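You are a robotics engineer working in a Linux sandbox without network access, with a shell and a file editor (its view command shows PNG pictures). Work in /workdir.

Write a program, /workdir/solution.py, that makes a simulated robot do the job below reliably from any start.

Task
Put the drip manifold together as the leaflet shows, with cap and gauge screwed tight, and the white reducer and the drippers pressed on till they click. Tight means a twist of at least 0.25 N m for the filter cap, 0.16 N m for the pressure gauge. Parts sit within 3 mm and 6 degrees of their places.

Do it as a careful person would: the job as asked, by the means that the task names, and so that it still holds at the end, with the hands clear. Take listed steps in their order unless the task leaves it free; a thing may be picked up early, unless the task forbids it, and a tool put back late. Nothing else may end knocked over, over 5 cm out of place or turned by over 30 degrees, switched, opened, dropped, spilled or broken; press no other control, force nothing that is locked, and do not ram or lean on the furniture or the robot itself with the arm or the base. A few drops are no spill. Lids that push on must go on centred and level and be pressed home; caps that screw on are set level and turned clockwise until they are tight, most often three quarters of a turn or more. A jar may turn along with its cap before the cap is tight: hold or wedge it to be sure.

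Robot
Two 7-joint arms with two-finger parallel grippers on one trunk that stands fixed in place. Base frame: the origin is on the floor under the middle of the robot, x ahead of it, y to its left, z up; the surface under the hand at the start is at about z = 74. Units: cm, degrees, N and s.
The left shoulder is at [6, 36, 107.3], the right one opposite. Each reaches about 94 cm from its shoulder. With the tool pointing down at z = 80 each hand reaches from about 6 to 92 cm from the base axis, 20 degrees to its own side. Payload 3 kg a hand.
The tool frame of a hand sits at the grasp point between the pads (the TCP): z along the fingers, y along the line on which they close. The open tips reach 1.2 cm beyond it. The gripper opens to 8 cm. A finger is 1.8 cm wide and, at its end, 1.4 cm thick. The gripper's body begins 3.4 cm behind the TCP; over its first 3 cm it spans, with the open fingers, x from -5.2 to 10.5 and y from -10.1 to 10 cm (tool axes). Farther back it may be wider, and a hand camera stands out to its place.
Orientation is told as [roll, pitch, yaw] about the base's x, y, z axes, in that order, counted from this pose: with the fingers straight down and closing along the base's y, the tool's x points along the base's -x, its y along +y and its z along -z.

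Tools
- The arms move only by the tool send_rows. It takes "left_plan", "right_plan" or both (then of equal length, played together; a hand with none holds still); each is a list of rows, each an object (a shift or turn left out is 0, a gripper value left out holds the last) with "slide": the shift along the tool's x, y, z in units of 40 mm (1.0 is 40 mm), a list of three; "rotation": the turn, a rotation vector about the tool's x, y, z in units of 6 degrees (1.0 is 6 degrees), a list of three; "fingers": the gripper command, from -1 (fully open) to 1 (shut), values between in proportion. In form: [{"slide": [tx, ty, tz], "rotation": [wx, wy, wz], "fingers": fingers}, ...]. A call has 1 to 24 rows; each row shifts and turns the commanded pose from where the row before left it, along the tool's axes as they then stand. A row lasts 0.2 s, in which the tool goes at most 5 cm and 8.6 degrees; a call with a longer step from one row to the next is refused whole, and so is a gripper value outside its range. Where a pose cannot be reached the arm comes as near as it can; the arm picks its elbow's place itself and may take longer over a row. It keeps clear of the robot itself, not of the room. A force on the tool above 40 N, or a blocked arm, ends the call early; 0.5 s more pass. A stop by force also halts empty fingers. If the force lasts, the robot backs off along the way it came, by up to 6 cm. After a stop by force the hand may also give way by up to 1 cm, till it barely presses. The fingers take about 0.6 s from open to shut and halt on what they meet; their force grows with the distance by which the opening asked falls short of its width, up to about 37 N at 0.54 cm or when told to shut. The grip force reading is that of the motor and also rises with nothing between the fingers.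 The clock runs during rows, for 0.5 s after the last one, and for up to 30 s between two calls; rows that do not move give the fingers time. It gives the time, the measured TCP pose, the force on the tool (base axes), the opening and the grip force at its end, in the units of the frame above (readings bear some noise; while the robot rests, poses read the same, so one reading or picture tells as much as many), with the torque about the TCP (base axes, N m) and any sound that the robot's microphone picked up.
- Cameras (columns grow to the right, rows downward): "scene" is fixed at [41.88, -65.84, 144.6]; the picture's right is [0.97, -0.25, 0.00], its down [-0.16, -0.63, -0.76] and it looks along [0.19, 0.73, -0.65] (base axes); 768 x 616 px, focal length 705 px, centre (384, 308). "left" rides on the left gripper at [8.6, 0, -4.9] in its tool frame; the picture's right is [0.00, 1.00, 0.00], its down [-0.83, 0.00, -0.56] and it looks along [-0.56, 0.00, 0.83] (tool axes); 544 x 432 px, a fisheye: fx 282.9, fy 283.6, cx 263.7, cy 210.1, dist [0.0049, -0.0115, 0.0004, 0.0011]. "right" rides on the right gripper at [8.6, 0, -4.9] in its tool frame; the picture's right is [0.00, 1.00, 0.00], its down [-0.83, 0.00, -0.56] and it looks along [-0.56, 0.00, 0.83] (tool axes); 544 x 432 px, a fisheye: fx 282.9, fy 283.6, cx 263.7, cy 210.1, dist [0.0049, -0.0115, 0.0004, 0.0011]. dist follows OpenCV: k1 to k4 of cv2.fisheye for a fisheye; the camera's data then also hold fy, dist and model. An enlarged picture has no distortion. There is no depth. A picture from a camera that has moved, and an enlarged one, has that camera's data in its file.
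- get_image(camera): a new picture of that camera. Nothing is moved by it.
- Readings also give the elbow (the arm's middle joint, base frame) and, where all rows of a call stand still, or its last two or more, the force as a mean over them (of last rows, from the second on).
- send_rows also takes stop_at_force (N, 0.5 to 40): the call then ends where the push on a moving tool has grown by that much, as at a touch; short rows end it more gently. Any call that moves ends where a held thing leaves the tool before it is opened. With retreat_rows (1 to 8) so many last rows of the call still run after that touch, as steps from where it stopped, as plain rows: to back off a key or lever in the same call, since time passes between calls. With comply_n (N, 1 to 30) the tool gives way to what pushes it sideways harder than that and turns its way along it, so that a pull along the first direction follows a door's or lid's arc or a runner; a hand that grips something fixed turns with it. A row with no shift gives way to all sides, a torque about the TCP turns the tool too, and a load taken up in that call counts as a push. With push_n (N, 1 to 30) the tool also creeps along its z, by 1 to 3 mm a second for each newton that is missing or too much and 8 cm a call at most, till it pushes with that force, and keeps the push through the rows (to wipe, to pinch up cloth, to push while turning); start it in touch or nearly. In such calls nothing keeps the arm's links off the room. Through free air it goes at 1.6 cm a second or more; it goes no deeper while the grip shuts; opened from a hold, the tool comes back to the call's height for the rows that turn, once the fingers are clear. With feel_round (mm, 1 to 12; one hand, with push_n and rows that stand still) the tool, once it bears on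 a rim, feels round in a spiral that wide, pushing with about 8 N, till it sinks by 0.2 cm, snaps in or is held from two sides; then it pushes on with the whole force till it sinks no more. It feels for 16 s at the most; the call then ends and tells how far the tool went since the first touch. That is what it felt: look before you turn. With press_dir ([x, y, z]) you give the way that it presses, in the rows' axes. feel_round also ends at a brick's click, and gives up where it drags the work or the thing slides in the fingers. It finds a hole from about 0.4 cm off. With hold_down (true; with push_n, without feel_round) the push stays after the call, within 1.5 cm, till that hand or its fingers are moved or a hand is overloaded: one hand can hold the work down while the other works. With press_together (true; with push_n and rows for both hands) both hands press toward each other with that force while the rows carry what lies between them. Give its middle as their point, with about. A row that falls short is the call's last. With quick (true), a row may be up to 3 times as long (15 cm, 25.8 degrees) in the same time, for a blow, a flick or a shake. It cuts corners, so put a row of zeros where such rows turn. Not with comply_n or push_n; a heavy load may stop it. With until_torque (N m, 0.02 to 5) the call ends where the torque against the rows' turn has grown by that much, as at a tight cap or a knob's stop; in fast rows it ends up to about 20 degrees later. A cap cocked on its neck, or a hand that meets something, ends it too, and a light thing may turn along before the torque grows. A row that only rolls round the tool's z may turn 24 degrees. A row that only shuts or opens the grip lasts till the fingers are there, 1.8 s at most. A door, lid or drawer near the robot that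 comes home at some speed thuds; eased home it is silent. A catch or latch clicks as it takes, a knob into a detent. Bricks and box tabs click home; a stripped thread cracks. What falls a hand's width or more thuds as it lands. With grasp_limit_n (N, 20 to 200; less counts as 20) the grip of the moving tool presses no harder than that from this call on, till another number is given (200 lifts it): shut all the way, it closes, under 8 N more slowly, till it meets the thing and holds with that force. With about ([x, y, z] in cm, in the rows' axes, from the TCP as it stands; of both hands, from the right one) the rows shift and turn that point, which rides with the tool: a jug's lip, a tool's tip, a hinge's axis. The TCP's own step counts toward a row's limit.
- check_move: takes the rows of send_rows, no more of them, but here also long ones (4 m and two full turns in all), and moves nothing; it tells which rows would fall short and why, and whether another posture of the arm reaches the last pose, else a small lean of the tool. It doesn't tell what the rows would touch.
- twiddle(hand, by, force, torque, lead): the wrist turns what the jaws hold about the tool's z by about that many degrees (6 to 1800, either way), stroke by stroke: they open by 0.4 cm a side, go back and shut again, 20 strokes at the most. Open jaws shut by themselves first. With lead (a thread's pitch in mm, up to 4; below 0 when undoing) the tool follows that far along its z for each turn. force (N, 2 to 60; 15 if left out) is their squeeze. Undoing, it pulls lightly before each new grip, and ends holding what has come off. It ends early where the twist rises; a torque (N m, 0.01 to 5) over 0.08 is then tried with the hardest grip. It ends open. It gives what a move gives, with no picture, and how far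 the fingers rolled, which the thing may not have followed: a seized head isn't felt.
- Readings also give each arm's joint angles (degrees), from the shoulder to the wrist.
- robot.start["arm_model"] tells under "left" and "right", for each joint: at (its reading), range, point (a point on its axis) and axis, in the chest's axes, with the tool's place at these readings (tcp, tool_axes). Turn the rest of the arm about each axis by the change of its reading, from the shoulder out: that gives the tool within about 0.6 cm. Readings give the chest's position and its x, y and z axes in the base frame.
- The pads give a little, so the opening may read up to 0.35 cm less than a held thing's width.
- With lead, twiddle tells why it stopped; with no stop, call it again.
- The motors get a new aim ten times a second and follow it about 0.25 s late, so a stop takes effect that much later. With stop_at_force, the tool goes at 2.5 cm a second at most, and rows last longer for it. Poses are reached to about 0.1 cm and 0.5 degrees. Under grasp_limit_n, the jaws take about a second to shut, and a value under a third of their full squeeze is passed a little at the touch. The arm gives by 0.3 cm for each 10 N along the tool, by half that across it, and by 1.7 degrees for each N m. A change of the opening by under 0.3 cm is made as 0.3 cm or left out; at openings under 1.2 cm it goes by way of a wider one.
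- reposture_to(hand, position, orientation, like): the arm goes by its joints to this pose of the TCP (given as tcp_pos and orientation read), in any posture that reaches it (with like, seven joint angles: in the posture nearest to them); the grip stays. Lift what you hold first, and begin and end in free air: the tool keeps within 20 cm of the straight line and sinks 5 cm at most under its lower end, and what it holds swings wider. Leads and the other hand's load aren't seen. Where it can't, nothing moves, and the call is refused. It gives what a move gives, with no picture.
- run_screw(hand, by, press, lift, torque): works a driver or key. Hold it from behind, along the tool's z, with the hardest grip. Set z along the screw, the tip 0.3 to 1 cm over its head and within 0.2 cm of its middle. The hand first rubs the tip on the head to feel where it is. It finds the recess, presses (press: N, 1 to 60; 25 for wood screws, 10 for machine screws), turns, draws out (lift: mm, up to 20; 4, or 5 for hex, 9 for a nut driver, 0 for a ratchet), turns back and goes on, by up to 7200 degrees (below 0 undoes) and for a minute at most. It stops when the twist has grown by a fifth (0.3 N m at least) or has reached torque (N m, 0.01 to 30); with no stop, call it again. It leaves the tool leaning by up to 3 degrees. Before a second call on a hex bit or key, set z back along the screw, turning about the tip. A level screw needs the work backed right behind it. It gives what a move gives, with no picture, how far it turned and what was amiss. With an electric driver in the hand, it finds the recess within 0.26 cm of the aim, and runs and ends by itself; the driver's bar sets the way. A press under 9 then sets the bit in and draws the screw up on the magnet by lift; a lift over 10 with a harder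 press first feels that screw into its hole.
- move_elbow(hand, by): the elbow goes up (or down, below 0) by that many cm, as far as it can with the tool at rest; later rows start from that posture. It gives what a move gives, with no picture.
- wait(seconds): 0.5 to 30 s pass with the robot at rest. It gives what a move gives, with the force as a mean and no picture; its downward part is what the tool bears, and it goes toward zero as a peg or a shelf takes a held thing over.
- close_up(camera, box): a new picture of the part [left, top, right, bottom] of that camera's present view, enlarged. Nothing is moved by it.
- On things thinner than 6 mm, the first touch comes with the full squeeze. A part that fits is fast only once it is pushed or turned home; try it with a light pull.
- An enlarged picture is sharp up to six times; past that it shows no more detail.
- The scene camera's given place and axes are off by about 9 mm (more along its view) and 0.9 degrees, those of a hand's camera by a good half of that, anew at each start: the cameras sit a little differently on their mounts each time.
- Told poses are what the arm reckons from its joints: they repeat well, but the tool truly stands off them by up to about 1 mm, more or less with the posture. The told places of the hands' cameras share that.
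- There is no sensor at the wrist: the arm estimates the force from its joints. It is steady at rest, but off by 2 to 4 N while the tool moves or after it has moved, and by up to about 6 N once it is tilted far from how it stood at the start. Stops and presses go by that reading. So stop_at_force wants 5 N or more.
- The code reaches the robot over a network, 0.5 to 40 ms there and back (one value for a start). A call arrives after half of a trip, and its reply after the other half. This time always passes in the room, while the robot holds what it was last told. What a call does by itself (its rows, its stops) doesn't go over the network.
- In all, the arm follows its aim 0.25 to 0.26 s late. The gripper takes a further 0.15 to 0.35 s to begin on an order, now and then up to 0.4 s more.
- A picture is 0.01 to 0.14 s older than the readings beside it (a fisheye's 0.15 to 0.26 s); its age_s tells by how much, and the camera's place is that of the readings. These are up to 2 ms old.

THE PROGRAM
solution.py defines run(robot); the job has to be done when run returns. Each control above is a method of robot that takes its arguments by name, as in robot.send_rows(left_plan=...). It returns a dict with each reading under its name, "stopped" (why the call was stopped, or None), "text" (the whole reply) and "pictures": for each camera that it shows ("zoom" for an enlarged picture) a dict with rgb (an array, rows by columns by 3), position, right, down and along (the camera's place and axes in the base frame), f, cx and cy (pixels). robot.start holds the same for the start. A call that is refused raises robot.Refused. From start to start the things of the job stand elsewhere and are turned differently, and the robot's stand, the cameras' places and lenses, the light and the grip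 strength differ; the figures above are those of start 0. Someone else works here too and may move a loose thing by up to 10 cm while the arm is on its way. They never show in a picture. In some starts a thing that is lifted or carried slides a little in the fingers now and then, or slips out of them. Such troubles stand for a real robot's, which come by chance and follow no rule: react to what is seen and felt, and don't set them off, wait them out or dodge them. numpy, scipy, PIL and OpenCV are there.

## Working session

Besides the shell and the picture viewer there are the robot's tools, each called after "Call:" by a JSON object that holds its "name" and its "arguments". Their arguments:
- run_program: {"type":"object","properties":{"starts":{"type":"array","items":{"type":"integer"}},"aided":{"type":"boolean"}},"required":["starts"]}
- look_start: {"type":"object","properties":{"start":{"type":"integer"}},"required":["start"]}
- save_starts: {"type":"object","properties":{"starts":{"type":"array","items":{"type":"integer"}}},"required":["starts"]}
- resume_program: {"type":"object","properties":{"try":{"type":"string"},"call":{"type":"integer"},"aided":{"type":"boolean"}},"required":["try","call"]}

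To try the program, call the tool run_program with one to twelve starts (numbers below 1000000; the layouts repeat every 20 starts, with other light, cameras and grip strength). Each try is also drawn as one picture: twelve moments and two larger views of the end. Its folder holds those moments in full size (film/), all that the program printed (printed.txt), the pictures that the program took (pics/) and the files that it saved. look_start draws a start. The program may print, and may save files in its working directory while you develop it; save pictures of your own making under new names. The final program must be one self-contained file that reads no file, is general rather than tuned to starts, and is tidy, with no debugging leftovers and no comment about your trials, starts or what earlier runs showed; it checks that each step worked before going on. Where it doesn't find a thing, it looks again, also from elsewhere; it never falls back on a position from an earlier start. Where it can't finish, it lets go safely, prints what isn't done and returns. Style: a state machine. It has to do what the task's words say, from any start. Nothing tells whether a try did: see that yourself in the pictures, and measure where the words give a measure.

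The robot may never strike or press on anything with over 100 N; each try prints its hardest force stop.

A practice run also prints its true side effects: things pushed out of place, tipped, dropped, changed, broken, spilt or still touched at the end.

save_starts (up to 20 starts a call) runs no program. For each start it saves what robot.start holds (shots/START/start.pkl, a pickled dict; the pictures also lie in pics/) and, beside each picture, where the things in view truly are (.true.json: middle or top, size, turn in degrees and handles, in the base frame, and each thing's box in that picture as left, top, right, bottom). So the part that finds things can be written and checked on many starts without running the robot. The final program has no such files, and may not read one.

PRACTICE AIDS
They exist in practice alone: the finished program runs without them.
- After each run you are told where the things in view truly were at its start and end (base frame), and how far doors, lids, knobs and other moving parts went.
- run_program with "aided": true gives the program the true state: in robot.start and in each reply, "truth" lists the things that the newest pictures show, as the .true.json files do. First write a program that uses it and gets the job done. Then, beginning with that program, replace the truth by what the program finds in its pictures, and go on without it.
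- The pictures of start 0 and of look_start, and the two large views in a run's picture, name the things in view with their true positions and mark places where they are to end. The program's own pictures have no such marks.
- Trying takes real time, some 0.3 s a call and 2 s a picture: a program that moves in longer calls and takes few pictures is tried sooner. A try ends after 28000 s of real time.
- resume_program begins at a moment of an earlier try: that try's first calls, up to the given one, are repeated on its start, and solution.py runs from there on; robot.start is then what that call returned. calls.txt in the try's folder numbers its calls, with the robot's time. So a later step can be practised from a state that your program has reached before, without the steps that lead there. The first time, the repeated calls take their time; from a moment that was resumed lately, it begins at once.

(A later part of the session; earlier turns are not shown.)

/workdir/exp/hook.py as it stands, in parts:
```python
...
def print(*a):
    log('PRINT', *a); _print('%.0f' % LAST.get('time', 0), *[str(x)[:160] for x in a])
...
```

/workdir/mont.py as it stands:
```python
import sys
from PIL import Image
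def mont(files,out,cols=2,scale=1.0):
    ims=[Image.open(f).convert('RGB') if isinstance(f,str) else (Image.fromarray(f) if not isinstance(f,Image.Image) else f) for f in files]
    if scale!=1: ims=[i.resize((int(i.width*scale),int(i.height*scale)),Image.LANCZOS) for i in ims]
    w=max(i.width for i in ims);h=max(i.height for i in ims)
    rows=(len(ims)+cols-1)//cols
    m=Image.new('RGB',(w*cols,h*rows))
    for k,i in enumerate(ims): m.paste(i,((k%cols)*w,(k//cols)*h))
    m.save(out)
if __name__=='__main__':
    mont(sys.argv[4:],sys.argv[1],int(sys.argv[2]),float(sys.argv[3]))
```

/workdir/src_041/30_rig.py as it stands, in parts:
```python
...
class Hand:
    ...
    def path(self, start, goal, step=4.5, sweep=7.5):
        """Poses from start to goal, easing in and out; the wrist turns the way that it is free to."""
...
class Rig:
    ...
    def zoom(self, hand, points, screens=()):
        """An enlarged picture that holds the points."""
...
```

Call:
{"name": "run_program", "arguments": {"starts": [500,501,502,503,504,505,506,507,508,509,510,511]}}

```text
start 500: the program ran to its end; ended at 1053 s after 554 calls; force stops 0; side effects: none; picture: runs/043_start500/film.png
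truly, at the start (base frame, cm): mesh filter middle [77.0, 27.6, 77.0], turned -164.0 degrees; rubber seal middle [63.0, 37.2, 76.2], turned -90.0 degrees; filter cap middle [65.3, 5.8, 75.9], turned -45.0 degrees; pressure gauge middle [59.9, 18.5, 75.6], turned -138.0 degrees; pressure reducer middle [50.8, 41.8, 75.5], turned -111.0 degrees; dripper middle [72.3, -31.8, 75.0], turned -36.0 degrees; dripper middle [56.6, -9.3, 75.0], turned 48.0 degrees; dripper middle [76.0, -17.9, 75.0], turned 52.0 degrees; dripper middle [76.6, -22.6, 75.0], turned -125.0 degrees; dripper middle [68.1, -8.1, 75.0], turned -122.0 degrees; dripper middle [63.7, -10.8, 75.0], turned -42.0 degrees
truly, at the end (base frame, cm): rubber seal middle [74.1, 17.0, 80.6], turned -118.0 degrees; filter cap middle [74.0, 17.0, 82.8], turned 25.0 degrees; pressure gauge middle [74.0, 10.8, 81.0], turned 178.0 degrees; pressure reducer middle [74.0, 23.0, 82.5], turned -136.0 degrees; dripper middle [71.8, 1.2, 80.6], turned 30.0 degrees; dripper middle [76.2, 5.4, 80.6], turned 62.0 degrees; dripper middle [71.8, 5.4, 80.6], turned -74.0 degrees; dripper middle [76.2, -3.0, 80.6], turned 51.0 degrees; dripper middle [71.8, -3.0, 80.6], turned -101.0 degrees; dripper middle [76.2, 1.2, 80.6], turned -33.0 degrees
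the cap resists with 0.47 N m
the gauge resists with 0.46 N m
The manifold is put together.

start 501: the program ran to its end; ended at 1035 s after 556 calls; force stops 0; side effects: none; picture: runs/043_start501/film.png
truly, at the start (base frame, cm): mesh filter middle [78.6, 23.2, 77.0], turned 140.0 degrees; rubber seal middle [58.0, 37.2, 76.2], turned -90.0 degrees; filter cap middle [67.4, 40.5, 75.9], turned 146.0 degrees; pressure gauge middle [50.0, -1.5, 75.6], turned 36.0 degrees; pressure reducer middle [55.8, 18.5, 75.5], turned -153.0 degrees; dripper middle [75.5, 11.8, 75.1], turned 11.0 degrees; dripper middle [62.0, 20.3, 75.0], turned -106.0 degrees; dripper middle [78.0, -13.5, 75.0], turned -38.0 degrees; dripper middle [71.0, -22.9, 75.0], turned -114.0 degrees; dripper middle [58.8, -0.5, 75.0], turned -115.0 degrees; dripper middle [78.4, -33.3, 75.0], turned 162.0 degrees
truly, at the end (base frame, cm): rubber seal middle [68.9, 17.0, 80.6], turned -120.0 degrees; filter cap middle [69.0, 17.0, 82.8], turned -145.0 degrees; pressure gauge middle [69.0, 10.8, 81.0], turned -3.0 degrees; pressure reducer middle [69.0, 23.0, 82.5], turned -137.0 degrees; dripper middle [71.2, 5.4, 80.6], turned -29.0 degrees; dripper middle [66.8, 1.2, 80.6], turned 61.0 degrees; dripper middle [71.2, -3.0, 80.6], turned 70.0 degrees; dripper middle [66.8, 5.4, 80.6], turned -74.0 degrees; dripper middle [71.2, 1.2, 80.6], turned -62.0 degrees; dripper middle [66.8, -3.0, 80.6], turned 54.0 degrees
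the cap resists with 0.41 N m
the gauge resists with 0.30 N m
trouble in PICK: the fingers missed the green dripper
The manifold is put together.

start 502: the program ran to its end; ended at 969 s after 534 calls; force stops 0; side effects: none; picture: runs/043_start502/film.png
truly, at the start (base frame, cm): mesh filter middle [75.0, 27.0, 77.0], turned 78.0 degrees; rubber seal middle [58.0, 17.2, 76.2], turned -90.0 degrees; filter cap middle [69.8, 14.0, 75.9], turned 72.0 degrees; pressure gauge middle [69.2, 29.0, 75.6], turned 11.0 degrees; pressure reducer middle [48.2, 5.6, 75.5], turned -138.0 degrees; dripper middle [54.6, -20.2, 75.0], turned 48.0 degrees; dripper middle [63.3, -27.8, 75.0], turned -30.0 degrees; dripper middle [72.0, -32.7, 75.0], turned -151.0 degrees; dripper middle [60.1, -4.2, 75.0], turned -83.0 degrees; dripper middle [50.8, -40.5, 75.0], turned -179.0 degrees; dripper middle [52.4, -33.4, 75.0], turned 145.0 degrees; leaflet middle [89.4, -13.0, 87.3], turned -91.0 degrees
truly, at the end (base frame, cm): rubber seal middle [69.0, -3.0, 80.6], turned -131.0 degrees; filter cap middle [69.0, -3.0, 82.8], turned 95.0 degrees; pressure gauge middle [69.0, -9.2, 81.0], turned -30.0 degrees; pressure reducer middle [69.0, 3.0, 82.5], turned -143.0 degrees; dripper middle [71.2, -14.6, 80.6], turned 63.0 degrees; dripper middle [66.8, -18.8, 80.6], turned 7.0 degrees; dripper middle [66.8, -14.6, 80.6], turned 53.0 degrees; dripper middle [71.2, -23.0, 80.6], turned -173.0 degrees; dripper middle [66.8, -23.0, 80.6], turned 70.0 degrees; dripper middle [71.2, -18.8, 80.6], turned 7.0 degrees
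the cap resists with 0.56 N m
the gauge resists with 0.26 N m
The manifold is put together.

start 503: the program ran to its end; ended at 1196 s after 654 calls; force stops 0; side effects: none; picture: runs/043_start503/film.png
truly, at the start (base frame, cm): mesh filter middle [71.5, 26.7, 77.0], turned 91.0 degrees; rubber seal middle [63.0, 22.2, 76.2], turned -90.0 degrees; filter cap middle [51.6, 8.6, 75.9], turned 155.0 degrees; pressure gauge middle [55.8, 26.9, 75.6], turned -53.0 degrees; pressure reducer middle [83.6, 21.2, 75.5], turned -21.0 degrees; dripper middle [55.9, -4.4, 75.0], turned 6.0 degrees; dripper middle [68.3, -21.8, 75.0], turned 78.0 degrees; dripper middle [81.5, -31.0, 75.0], turned 52.0 degrees; dripper middle [64.2, -24.7, 75.0], turned -83.0 degrees; dripper middle [90.9, -39.6, 75.0], turned -94.0 degrees; dripper middle [59.2, -35.5, 75.0], turned 115.0 degrees; leaflet middle [97.6, -10.7, 87.3], turned -93.0 degrees
truly, at the end (base frame, cm): filter cap middle [74.0, 2.0, 82.8], turned -149.0 degrees; pressure gauge middle [74.0, -4.2, 81.0], turned -99.0 degrees; pressure reducer middle [74.0, 8.0, 82.5], turned -32.0 degrees; dripper middle [76.2, -9.6, 80.6], turned 65.0 degrees; dripper middle [71.8, -13.8, 80.6], turned 142.0 degrees; dripper middle [76.2, -18.0, 80.6], turned 17.0 degrees; dripper middle [71.8, -9.6, 80.6], turned 26.0 degrees; dripper middle [71.8, -18.0, 80.6], turned 81.0 degrees; dripper middle [76.2, -13.8, 80.6], turned 60.0 degrees
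the cap resists with 0.36 N m
the gauge resists with 0.30 N m
trouble in SET_DOWN: the red dripper slipped out of the fingers
trouble in RECOVER: the red dripper slipped out of the fingers
trouble in PICK: the fingers missed the yellow dripper
trouble in BRING: the yellow dripper slipped out of the fingers
The manifold is put together.

start 504: the program ran to its end; ended at 901 s after 486 calls; force stops 2, the hardest at 40 N; side effects: none; picture: runs/043_start504/film.png
truly, at the start (base frame, cm): mesh filter middle [81.7, 11.3, 77.0], turned -176.0 degrees; rubber seal middle [63.0, 32.2, 76.2], turned -90.0 degrees; filter cap middle [54.8, 41.0, 75.9], turned -104.0 degrees; pressure gauge middle [62.2, 0.2, 75.6], turned 63.0 degrees; pressure reducer middle [55.9, 19.2, 75.5], turned -8.0 degrees; dripper middle [66.4, 10.9, 75.0], turned -35.0 degrees; dripper middle [50.6, 12.4, 75.0], turned -179.0 degrees; dripper middle [50.6, -20.3, 75.0], turned -24.0 degrees; dripper middle [79.6, -20.6, 75.0], turned 20.0 degrees; dripper middle [56.6, -9.9, 75.0], turned 176.0 degrees; dripper middle [75.7, -31.0, 75.0], turned -91.0 degrees
truly, at the end (base frame, cm): rubber seal middle [74.0, 12.0, 80.6], turned -125.0 degrees; filter cap middle [74.0, 12.0, 82.8], turned -41.0 degrees; pressure gauge middle [74.0, 5.8, 81.0], turned 24.0 degrees; pressure reducer middle [74.0, 18.0, 82.5], turned -140.0 degrees; dripper middle [71.8, -3.8, 80.6], turned -33.0 degrees; dripper middle [76.2, 0.4, 80.6], turned -42.0 degrees; dripper middle [76.2, -8.0, 80.6], turned 37.0 degrees; dripper middle [71.8, 0.4, 80.6], turned -134.0 degrees; dripper middle [76.2, -3.8, 80.6], turned -67.0 degrees; dripper middle [71.8, -8.0, 80.6], turned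 52.0 degrees
the cap resists with 0.92 N m
the gauge resists with 0.45 N m
The manifold is put together.

start 505: the program ran to its end; ended at 1337 s after 651 calls; force stops 1, the hardest at 40 N; side effects: none; picture: runs/043_start505/film.png
truly, at the start (base frame, cm): mesh filter middle [81.6, 36.7, 77.0], turned 148.0 degrees; rubber seal middle [68.0, 27.2, 76.2], turned -90.0 degrees; filter cap middle [57.2, 13.1, 75.9], turned -104.0 degrees; pressure gauge middle [70.2, -8.1, 75.6], turned -85.0 degrees; pressure reducer middle [81.8, 18.6, 75.5], turned -113.0 degrees; dripper middle [65.2, -2.4, 75.0], turned -10.0 degrees; dripper middle [51.9, -16.4, 75.0], turned -7.0 degrees; dripper middle [86.4, -12.3, 75.0], turned -175.0 degrees; dripper middle [60.1, 1.5, 75.0], turned 79.0 degrees; dripper middle [64.3, -21.5, 75.0], turned -124.0 degrees; dripper middle [82.3, -20.1, 75.0], turned 44.0 degrees
truly, at the end (base frame, cm): rubber seal middle [78.9, 7.0, 80.6], turned -46.0 degrees; filter cap middle [79.0, 7.0, 82.8], turned -100.0 degrees; pressure gauge middle [79.0, 0.8, 81.0], turned -3.0 degrees; pressure reducer middle [79.0, 13.0, 82.5], turned -34.0 degrees; dripper middle [81.2, -4.6, 80.6], turned 57.0 degrees; dripper middle [76.8, -8.8, 80.6], turned 35.0 degrees; dripper middle [76.8, -4.6, 80.6], turned -176.0 degrees; dripper middle [81.2, -13.0, 80.6], turned 32.0 degrees; dripper middle [81.2, -8.8, 80.6], turned 32.0 degrees; dripper middle [76.8, -13.0, 80.6], turned -29.0 degrees
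the cap resists with 0.34 N m
the gauge resists with 0.32 N m
trouble in PICK: the reducer slipped out of the fingers
trouble in PICK: the reducer slipped out of the fingers
trouble in PICK: the fingers missed the green dripper
The manifold is put together.

start 506: the program ran to its end; ended at 879 s after 481 calls; force stops 0; side effects: none; picture: runs/043_start506/film.png
truly, at the start (base frame, cm): mesh filter middle [77.8, 41.2, 77.0], turned 72.0 degrees; rubber seal middle [63.0, 32.2, 76.2], turned -90.0 degrees; filter cap middle [53.0, 21.6, 75.9], turned -172.0 degrees; pressure gauge middle [51.8, 46.6, 75.6], turned 114.0 degrees; pressure reducer middle [57.9, 13.7, 75.5], turned -93.0 degrees; dripper middle [65.8, 18.0, 75.0], turned 87.0 degrees; dripper middle [76.7, -36.1, 75.0], turned 166.0 degrees; dripper middle [61.5, -3.5, 75.0], turned -97.0 degrees; dripper middle [47.2, -7.2, 75.0], turned 123.0 degrees; dripper middle [58.7, -28.1, 75.0], turned -122.0 degrees; dripper middle [63.8, -11.9, 75.0], turned -31.0 degrees
truly, at the end (base frame, cm): rubber seal middle [74.0, 12.1, 80.6], turned -113.0 degrees; filter cap middle [74.0, 12.0, 82.8], turned -106.0 degrees; pressure gauge middle [74.0, 5.8, 81.0], turned 75.0 degrees; pressure reducer middle [74.0, 18.0, 82.5], turned -139.0 degrees; dripper middle [71.8, -3.8, 80.6], turned 40.0 degrees; dripper middle [76.2, 0.4, 80.6], turned -43.0 degrees; dripper middle [71.8, 0.4, 80.6], turned 31.0 degrees; dripper middle [76.2, -8.0, 80.6], turned 28.0 degrees; dripper middle [76.2, -3.8, 80.6], turned -92.0 degrees; dripper middle [71.8, -8.0, 80.6], turned 33.0 degrees
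the cap resists with 0.46 N m
the gauge resists with 0.25 N m
trouble in BRING: the red dripper slipped out of the fingers
The manifold is put together.

start 507: the program ran to its end; ended at 1052 s after 557 calls; force stops 0; side effects: none; picture: runs/043_start507/film.png
truly, at the start (base frame, cm): mesh filter middle [54.3, 2.7, 77.0], turned -126.0 degrees; rubber seal middle [58.0, 22.2, 76.2], turned -90.0 degrees; filter cap middle [86.4, 20.2, 75.9], turned 73.0 degrees; pressure gauge middle [68.3, 16.9, 75.6], turned -2.0 degrees; pressure reducer middle [41.7, 25.1, 75.5], turned -91.0 degrees; dripper middle [76.4, -4.9, 75.0], turned 86.0 degrees; dripper middle [45.5, -9.6, 75.0], turned -22.0 degrees; dripper middle [71.7, -38.6, 75.0], turned -22.0 degrees; dripper middle [58.2, -35.1, 75.0], turned -33.0 degrees; dripper middle [74.8, -24.3, 75.0], turned -90.0 degrees; dripper middle [67.9, -23.0, 75.0], turned 45.0 degrees
truly, at the end (base frame, cm): rubber seal middle [69.0, 2.0, 80.6], turned -135.0 degrees; filter cap middle [69.0, 2.0, 82.8], turned 129.0 degrees; pressure gauge middle [69.0, -4.2, 81.0], turned -84.0 degrees; pressure reducer middle [69.0, 8.0, 82.5], turned -40.0 degrees; dripper middle [71.2, -9.6, 80.6], turned 79.0 degrees; dripper middle [66.8, -13.8, 80.6], turned 28.0 degrees; dripper middle [71.2, -18.0, 80.6], turned -45.0 degrees; dripper middle [66.8, -9.6, 80.6], turned 28.0 degrees; dripper middle [71.2, -13.8, 80.6], turned -104.0 degrees; dripper middle [66.8, -18.0, 80.6], turned 62.0 degrees
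the cap resists with 0.49 N m
the gauge resists with 0.33 N m
The manifold is put together.

start 508: the program ran to its end; ended at 1041 s after 557 calls; force stops 0; side effects: none; picture: runs/043_start508/film.png
truly, at the start (base frame, cm): mesh filter middle [58.8, -3.4, 77.0], turned -160.0 degrees; rubber seal middle [58.0, 17.2, 76.2], turned -90.0 degrees; filter cap middle [64.8, 25.3, 75.9], turned 88.0 degrees; pressure gauge middle [50.1, 0.0, 75.6], turned -150.0 degrees; pressure reducer middle [71.7, 34.5, 75.5], turned 149.0 degrees; dripper middle [75.3, -34.3, 75.0], turned 70.0 degrees; dripper middle [54.0, -46.2, 75.0], turned 63.0 degrees; dripper middle [59.0, -43.9, 75.0], turned -103.0 degrees; dripper middle [53.4, -9.9, 75.0], turned -157.0 degrees; dripper middle [71.8, -42.1, 75.0], turned 70.0 degrees; dripper middle [75.4, -15.9, 75.1], turned 7.0 degrees
truly, at the end (base frame, cm): rubber seal middle [69.0, -3.0, 80.6], turned -121.0 degrees; filter cap middle [69.0, -3.0, 82.8], turned 139.0 degrees; pressure gauge middle [69.0, -9.2, 81.0], turned -12.0 degrees; pressure reducer middle [69.0, 3.0, 82.5], turned -42.0 degrees; dripper middle [66.8, -18.8, 80.6], turned 40.0 degrees; dripper middle [71.2, -14.6, 80.6], turned 74.0 degrees; dripper middle [66.8, -14.6, 80.6], turned 23.0 degrees; dripper middle [71.2, -23.0, 80.6], turned 27.0 degrees; dripper middle [71.2, -18.8, 80.6], turned 31.0 degrees; dripper middle [66.8, -23.0, 80.6], turned 20.0 degrees
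the cap resists with 0.35 N m
the gauge resists with 0.33 N m
The manifold is put together.

start 509: the program ran to its end; ended at 1276 s after 681 calls; force stops 0; side effects: none; picture: runs/043_start509/film.png
truly, at the start (base frame, cm): mesh filter middle [55.7, -11.8, 77.0], turned 122.0 degrees; rubber seal middle [63.0, 17.2, 76.2], turned -90.0 degrees; filter cap middle [83.0, 11.7, 75.9], turned -116.0 degrees; pressure gauge middle [62.5, -10.8, 75.6], turned -176.0 degrees; pressure reducer middle [80.4, 19.1, 75.5], turned 84.0 degrees; dripper middle [52.6, -25.5, 75.0], turned 86.0 degrees; dripper middle [78.7, -31.3, 75.0], turned -13.0 degrees; dripper middle [64.0, -38.3, 75.0], turned -128.0 degrees; dripper middle [66.1, -23.5, 75.0], turned -78.0 degrees; dripper middle [55.8, -29.8, 75.0], turned -89.0 degrees; dripper middle [62.1, -48.5, 75.0], turned -102.0 degrees
truly, at the end (base frame, cm): rubber seal middle [74.0, -3.0, 80.6], turned -48.0 degrees; filter cap middle [74.0, -3.0, 82.8], turned 85.0 degrees; pressure gauge middle [74.0, -9.2, 81.0], turned -57.0 degrees; pressure reducer middle [74.0, 3.0, 82.5], turned -29.0 degrees; dripper middle [76.2, -14.6, 80.6], turned 75.0 degrees; dripper middle [71.8, -18.8, 80.6], turned 18.0 degrees; dripper middle [71.8, -14.6, 80.6], turned 54.0 degrees; dripper middle [76.2, -23.0, 80.6], turned -9.0 degrees; dripper middle [71.8, -23.0, 80.6], turned 17.0 degrees; dripper middle [76.2, -18.8, 80.6], turned 120.0 degrees
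the cap resists with 0.47 N m
the gauge resists with 0.27 N m
trouble in HAND_OVER: the green dripper slipped out of the fingers
trouble in HAND_OVER: the green dripper slipped out of the fingers
trouble in BRING: the yellow dripper slipped out of the fingers
The manifold is put together.

start 510: the program ran to its end; ended at 1199 s after 609 calls; force stops 1, the hardest at 40 N; side effects: none; picture: runs/043_start510/film.png
truly, at the start (base frame, cm): mesh filter middle [58.3, 2.4, 77.0], turned 87.0 degrees; rubber seal middle [58.0, 37.2, 76.2], turned -90.0 degrees; filter cap middle [45.6, 33.7, 75.9], turned -139.0 degrees; pressure gauge middle [57.7, 21.1, 75.6], turned -39.0 degrees; pressure reducer middle [74.2, 40.6, 75.5], turned -111.0 degrees; dripper middle [49.8, 11.6, 75.0], turned 142.0 degrees; dripper middle [55.2, 10.5, 75.0], turned -5.0 degrees; dripper middle [76.2, 0.0, 75.0], turned 90.0 degrees; dripper middle [67.6, -27.3, 75.0], turned -117.0 degrees; dripper middle [73.4, -10.4, 75.0], turned 139.0 degrees; dripper middle [56.0, -29.4, 75.0], turned -155.0 degrees; leaflet middle [89.7, 13.1, 87.3], turned -88.0 degrees
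truly, at the end (base frame, cm): rubber seal middle [69.0, 16.9, 80.6], turned -154.0 degrees; filter cap middle [69.0, 17.0, 82.8], turned -72.0 degrees; pressure gauge middle [69.0, 10.8, 81.0], turned -76.0 degrees; pressure reducer middle [69.0, 23.0, 82.5], turned 8.0 degrees; dripper middle [71.2, 5.4, 80.6], turned -45.0 degrees; dripper middle [66.8, 1.2, 80.6], turned -31.0 degrees; dripper middle [66.8, 5.4, 80.6], turned 76.0 degrees; dripper middle [71.2, -3.0, 80.6], turned -47.0 degrees; dripper middle [66.8, -3.0, 80.6], turned -58.0 degrees; dripper middle [71.2, 1.2, 80.6], turned -30.0 degrees
the cap resists with 0.32 N m
the gauge resists with 0.32 N m
trouble in SET_DOWN: the reducer slipped out of the fingers
trouble in PICK: the reducer slipped out of the fingers
trouble in BRING: the green dripper slipped out of the fingers
The manifold is put together.

start 511: the program ran to its end; ended at 898 s after 490 calls; force stops 0; side effects: none; picture: runs/043_start511/film.png
truly, at the start (base frame, cm): mesh filter middle [48.8, 32.7, 77.0], turned 62.0 degrees; rubber seal middle [58.0, 27.2, 76.2], turned -90.0 degrees; filter cap middle [57.3, 11.7, 75.9], turned -158.0 degrees; pressure gauge middle [58.1, 3.3, 75.6], turned -160.0 degrees; pressure reducer middle [74.2, 32.7, 75.5], turned 114.0 degrees; dripper middle [53.6, -5.8, 75.0], turned 145.0 degrees; dripper middle [47.4, -6.0, 75.0], turned -172.0 degrees; dripper middle [84.5, -33.6, 75.0], turned -42.0 degrees; dripper middle [52.9, -13.0, 75.0], turned -74.0 degrees; dripper middle [75.3, -31.0, 75.0], turned 30.0 degrees; dripper middle [75.7, -7.3, 75.0], turned 33.0 degrees
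truly, at the end (base frame, cm): rubber seal middle [69.0, 7.0, 80.6], turned -127.0 degrees; filter cap middle [69.0, 7.0, 82.8], turned 178.0 degrees; pressure gauge middle [69.0, 0.8, 81.0], turned -25.0 degrees; pressure reducer middle [69.0, 13.0, 82.5], turned -37.0 degrees; dripper middle [71.2, -4.6, 80.6], turned 61.0 degrees; dripper middle [66.8, -8.8, 80.6], turned 41.0 degrees; dripper middle [66.8, -4.6, 80.6], turned -78.0 degrees; dripper middle [71.2, -13.0, 80.6], turned -50.0 degrees; dripper middle [66.8, -13.0, 80.6], turned -6.0 degrees; dripper middle [71.2, -8.8, 80.6], turned -13.0 degrees
the cap resists with 0.46 N m
the gauge resists with 0.30 N m
The manifold is put together.
```

```bash
cd /workdir && cp solution.py final_043.py && cp -r src src_043 && cat endv.py && ls runs/043_start503 runs/043_start503/film && head -5 runs/043_start504/calls.txt | cut -c1-300 && grep -n -i "40 N\|limit at\|force" runs/043_start5*/calls.txt | cut -c1-260 | head
```

```text
import cv2,glob,sys,numpy as np
from mont import mont
ims=[]
for d in sys.argv[2:]:
    f=sorted(glob.glob(f'runs/{d}/film/*.png'))[-1]; im=cv2.imread(f)
    b,g,r=cv2.split(im.astype(int)); m=(b-r>70)&(b-g>30)
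    n,l,st,c=cv2.connectedComponentsWithStats(m.astype(np.uint8)); k=1+st[1:,4].argmax(); x,y=c[k]
    s=im.shape[1]/768; M=np.array([[0.42*s,0,x-55*s],[0,0.42*s,y-55*s]])
    o=cv2.warpAffine(im,M,(480,480),flags=cv2.INTER_CUBIC|cv2.WARP_INVERSE_MAP); cv2.putText(o,d,(4,470),0,0.7,(255,0,255),2); ims.append(o)
mont(ims,sys.argv[1],4,1)
runs/043_start503:
calls.txt
film
film.png
pics
printed.txt
solution.py

runs/043_start503/film:
00_0s.png
01_38s.png
02_97s.png
03_141s.png
04_200s.png
05_279s.png
06_432s.png
07_598s.png
08_743s.png
09_869s.png
10_1077s.png
11_1196s.png
1 2.8 s send_rows
2 2.8 s get_image
3 2.8 s get_image
4 5.8 s send_rows
5 5.8 s get_image
```

```bash
cd /workdir && python3 endv.py v/end43.png $(cd runs; ls -d 043_*) && python3 - <<'E'
import cv2
im=cv2.imread('/workdir/v/end43.png'); print(im.shape); cv2.imwrite('/workdir/v/end43.png',im[:,:,::-1])
E
for s in 504 505 510; do echo == $s; grep -v "send_rows$\|get_image$\|close_up$\|wait$" runs/043_start$s/calls.txt | cut -c1-220 | head -30; done
```

```text
(1440, 1920, 3)
== 504
242 446.1 s reposture_to
274 506.7 s reposture_to
322 600.4 s reposture_to
424 789.7 s reposture_to
== 505
361 715.4 s reposture_to
439 865.7 s reposture_to
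473 926.4 s reposture_to
500 1028.8 s reposture_to
555 1150.4 s reposture_to
605 1251.2 s reposture_to
== 510
315 618.9 s reposture_to
349 680.6 s reposture_to
398 773.6 s reposture_to
442 875.5 s reposture_to
460 913.4 s reposture_to
481 954.9 s reposture_to
515 1027.9 s reposture_to
546 1085.5 s reposture_to
596 1175.6 s reposture_to
```

View /workdir/v/end43.png

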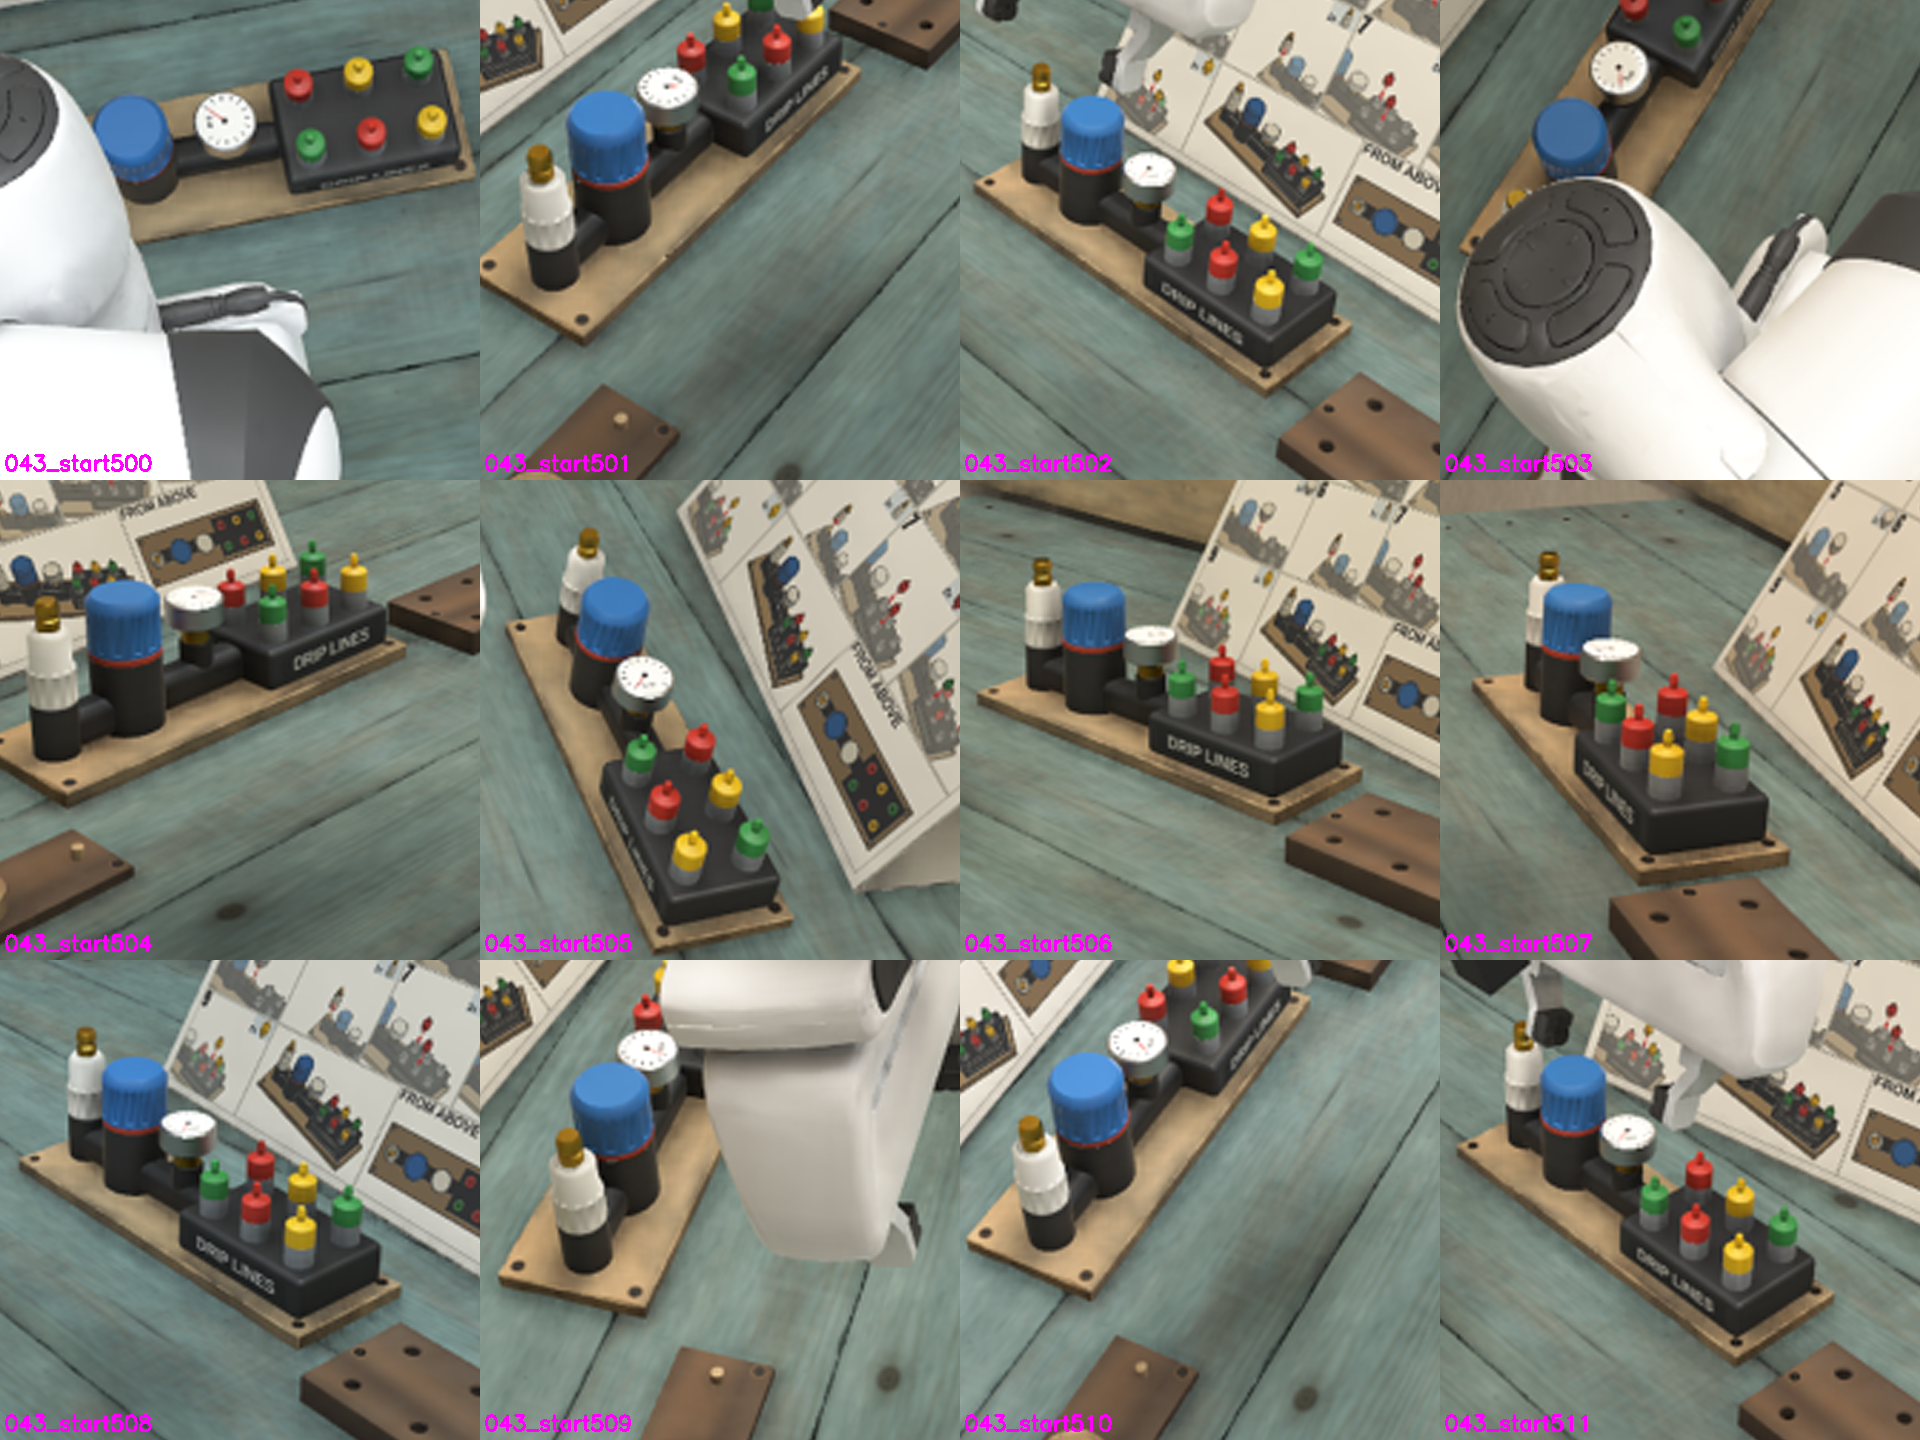

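```bash
cd /workdir && python3 - <<'E'
import cv2,glob,numpy as np,os
rows=[]
def fitto(im,s=380):
    k=s/max(im.shape[:2]); im=cv2.resize(im,None,fx=k,fy=k,interpolation=cv2.INTER_AREA); o=np.zeros((s,s,3),np.uint8); o[:im.shape[0],:im.shape[1]]=im; return o
ims=[]
for s in (501,503,509,510):
    fs=sorted(glob.glob(f'runs/043_start{s}/pics/*.png'))
    z=[f for f in fs if 'zoom' in f]
    pick=[z[-1],f'runs/043_start{s}/film/'+sorted(os.listdir(f'runs/043_start{s}/film'))[-1]]
    for f in pick:
        o=fitto(cv2.imread(f)); cv2.putText(o,f'{s} '+os.path.basename(f),(4,372),0,0.55,(255,0,255),2); ims.append(o)
z=sorted(glob.glob('runs/043_start503/pics/*zoom.png'))
print([os.path.basename(f)[:3] for f in z])
for f in z[16:24]:
    o=fitto(cv2.imread(f)); cv2.putText(o,'503 '+os.path.basename(f),(4,372),0,0.55,(255,0,255),2); ims.append(o)
cv2.imwrite('v/late.png',np.vstack([np.hstack(ims[i:i+4]) for i in range(0,16,4)]))
E
```

```text
['015', '018', '021', '026', '030', '032', '038', '041', '049', '056', '060', '062', '080', '084', '091', '098', '101', '112', '115', '118', '125', '188', '191', '193', '200', '298', '301', '303', '312', '321', '333', '338', '341', '351', '360', '370', '373', '375', '401', '404', '412', '421', '431', '434', '436', '453', '456', '465', '474', '483', '486', '489', '504', '506', '515', '523', '534', '537', '539', '555', '559', '567', '576', '588', '591', '593', '616', '618', '633', '636', '639', '642', '644', '653', '677', '681', '689', '698', '708']
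```

View /workdir/v/late.png

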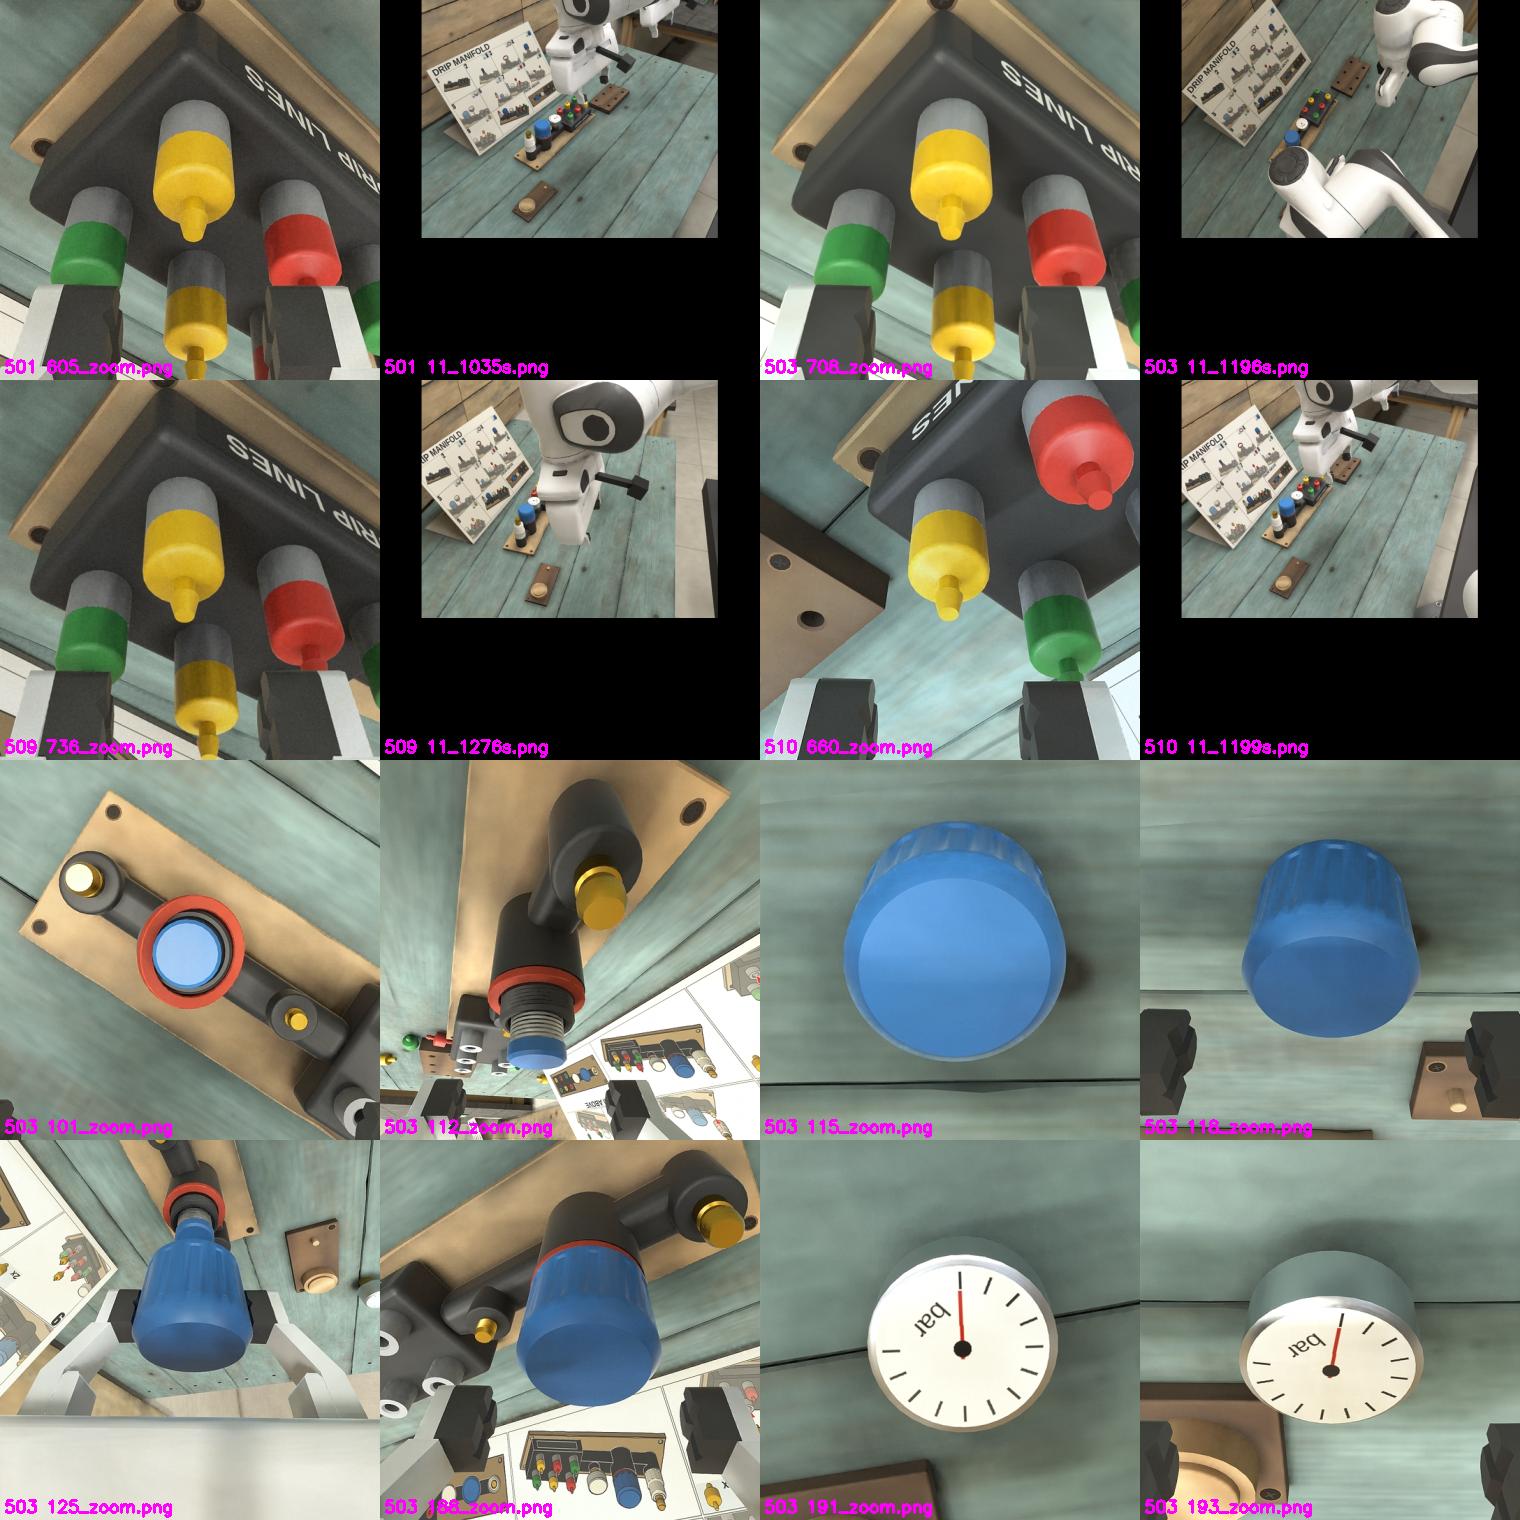

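```bash
cd /workdir && python3 - <<'E'
import glob
for d in sorted(glob.glob('runs/043_*')+glob.glob('runs/039_*')+glob.glob('runs/040_*')+glob.glob('runs/041_*')):
    L=[l.split() for l in open(d+'/calls.txt') if l.strip()]
    T=[(int(l[0]),float(l[1]),l[3]) for l in L]
    w=[i for i,t in enumerate(T) if t[2]=='wait']
    i=w[0]
    print(d[5:],len(w),' '.join('%s%.1f'%('w' if T[k][2]=='wait' else '',T[k][1]-T[k-1][1]) for k in range(i-3,i+8)))
E
grep -l "limit at 40" runs/0[23]*/log.txt | tail -20; grep -h -B2 "limit at 40" runs/03[5-8]*/log.txt | sed 's/ J\[[^]]*\]//' | cut -c1-190 | head -40
```

```text
039_start425 2 2.5 1.9 3.5 w1.2 1.9 2.8 2.2 1.1 0.7 1.1 2.1
039_start426 2 2.6 1.9 3.0 w1.2 1.9 3.6 2.3 0.9 0.7 1.2 2.1
039_start431 2 2.5 1.7 3.5 w1.2 2.0 2.5 2.1 0.9 0.8 1.1 2.1
039_start436 2 2.5 2.0 3.5 w1.2 2.0 2.7 2.4 0.7 1.1 2.1 5.1
040_start424 2 2.5 1.8 2.7 w1.2 1.9 2.8 2.1 0.9 0.8 1.1 2.1
040_start428 2 2.5 1.8 3.5 w1.3 1.9 2.6 2.3 1.3 0.7 1.1 2.2
040_start429 2 2.5 2.4 3.5 w1.3 1.9 2.5 2.3 0.7 1.3 2.2 4.3
040_start432 2 2.5 1.8 2.8 w1.2 1.9 2.8 2.3 0.7 1.1 2.2 4.9
040_start433 2 2.5 2.1 2.8 w1.2 1.9 3.0 2.3 0.9 0.7 1.5 2.2
040_start434 3 2.5 1.8 2.4 w1.2 2.5 w1.2 1.9 3.6 2.3 0.7 1.3
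040_start437 2 2.5 2.1 2.9 w1.2 1.9 2.8 2.2 0.9 0.7 1.2 2.1
040_start438 2 2.5 1.7 3.7 w1.3 1.9 2.7 0.7 1.7 4.2 3.3 0.0
041_start440 2 2.5 2.0 3.0 w1.2 1.9 2.8 2.3 1.1 0.7 1.1 2.2
041_start441 2 2.6 1.6 3.6 w1.2 1.9 2.7 2.3 0.7 1.2 2.1 4.9
041_start442 2 2.5 1.5 3.5 w1.2 2.5 2.6 2.2 0.9 0.7 1.1 2.1
041_start443 2 2.5 2.5 3.5 w1.2 1.9 2.9 2.2 1.0 0.7 1.5 2.1
041_start447 2 2.5 2.4 2.9 w1.2 2.0 2.7 2.3 0.8 1.1 2.1 4.5
041_start450 2 2.5 1.5 3.5 w1.3 1.9 2.7 2.4 0.7 1.3 2.1 5.5
041_start455 2 2.5 1.7 2.7 w1.2 1.9 2.6 2.3 0.7 1.4 2.1 4.9
041_start459 2 2.5 1.9 3.6 w1.2 1.9 2.7 2.3 0.8 1.1 2.1 4.4
041_start463 2 2.5 2.0 3.5 w1.2 1.9 3.0 2.1 1.0 0.7 1.1 2.1
041_start465 4 2.5 1.5 2.4 w1.2 2.5 w1.3 1.7 w1.2 1.9 2.9 2.2
041_start467 3 2.6 1.7 1.4 w1.3 2.4 w1.2 1.9 2.8 2.5 1.0 0.7
041_start475 2 2.5 1.5 3.5 w1.2 1.9 2.6 2.1 1.0 0.7 1.1 2.1
043_start500 2 2.6 1.9 2.9 w1.2 1.9 2.8 2.3 0.9 0.8 1.1 2.1
043_start501 2 2.5 1.7 3.6 w1.2 2.0 2.7 2.2 1.1 0.7 1.2 2.1
043_start502 2 2.5 1.5 3.5 w1.2 1.9 2.7 2.2 0.9 0.7 1.1 2.1
043_start503 2 2.6 1.9 3.5 w1.3 1.9 3.0 2.3 0.8 1.1 2.2 4.6
043_start504 2 2.5 1.6 2.5 w0.9 2.1 2.8 2.3 0.7 1.2 2.1 4.8
043_start505 3 2.5 1.5 2.1 w1.2 3.0 w1.2 1.9 2.8 2.2 1.2 0.7
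043_start506 2 2.5 2.2 2.8 w1.2 1.9 3.6 2.3 1.0 0.8 1.1 2.1
043_start507 2 2.5 1.7 3.5 w1.3 1.9 2.9 2.3 0.7 1.1 2.1 4.4
043_start508 2 2.5 2.2 3.1 w1.3 1.9 2.7 2.4 0.7 1.1 2.1 4.7
043_start509 2 2.5 1.9 3.5 w1.2 1.9 2.5 2.3 0.9 0.7 1.3 2.1
043_start510 3 2.5 2.3 2.1 w1.2 2.4 w1.2 2.0 2.9 2.3 0.7 1.4
043_start511 2 2.6 1.9 3.5 w1.3 1.9 2.6 2.3 0.7 1.2 2.1 4.8
runs/026_start107/log.txt
runs/029_start200/log.txt
runs/029_start242/log.txt
runs/038_start405/log.txt
 402.7 bears at 0.50
 402.7 PRINT TEST seated, setbacks 0.25
 404.3 move L [78.87  0.76 83.15] y29 t-6 F[ 3.8 -1.5 -1.8] M[-0.01  0.12 -0.1 ] w4.10 stopped in row 6 (left hand): the force on the tool passed its limit at 40 N (the readings are from aft
--
  File "solution.py", line 557, in move
    raise Trouble(stopped or "the %s arm fell short" % hand.name)
<run_path>.Trouble: stopped in row 6 (left hand): the force on the tool passed its limit at 40 N (the readings are from after the stop); the commanded pose is now the measured one
```

```bash
cd /workdir && cmp solution.py final_043.py && echo same && python3 -m py_compile solution.py && wc solution.py && grep -n -i -E "open\(|truth|pickle|\.json|imwrite|np\.load|start [0-9]|run [0-9]|trial" solution.py | head -20
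```

```text
same
  2029  12175 100224 solution.py
```

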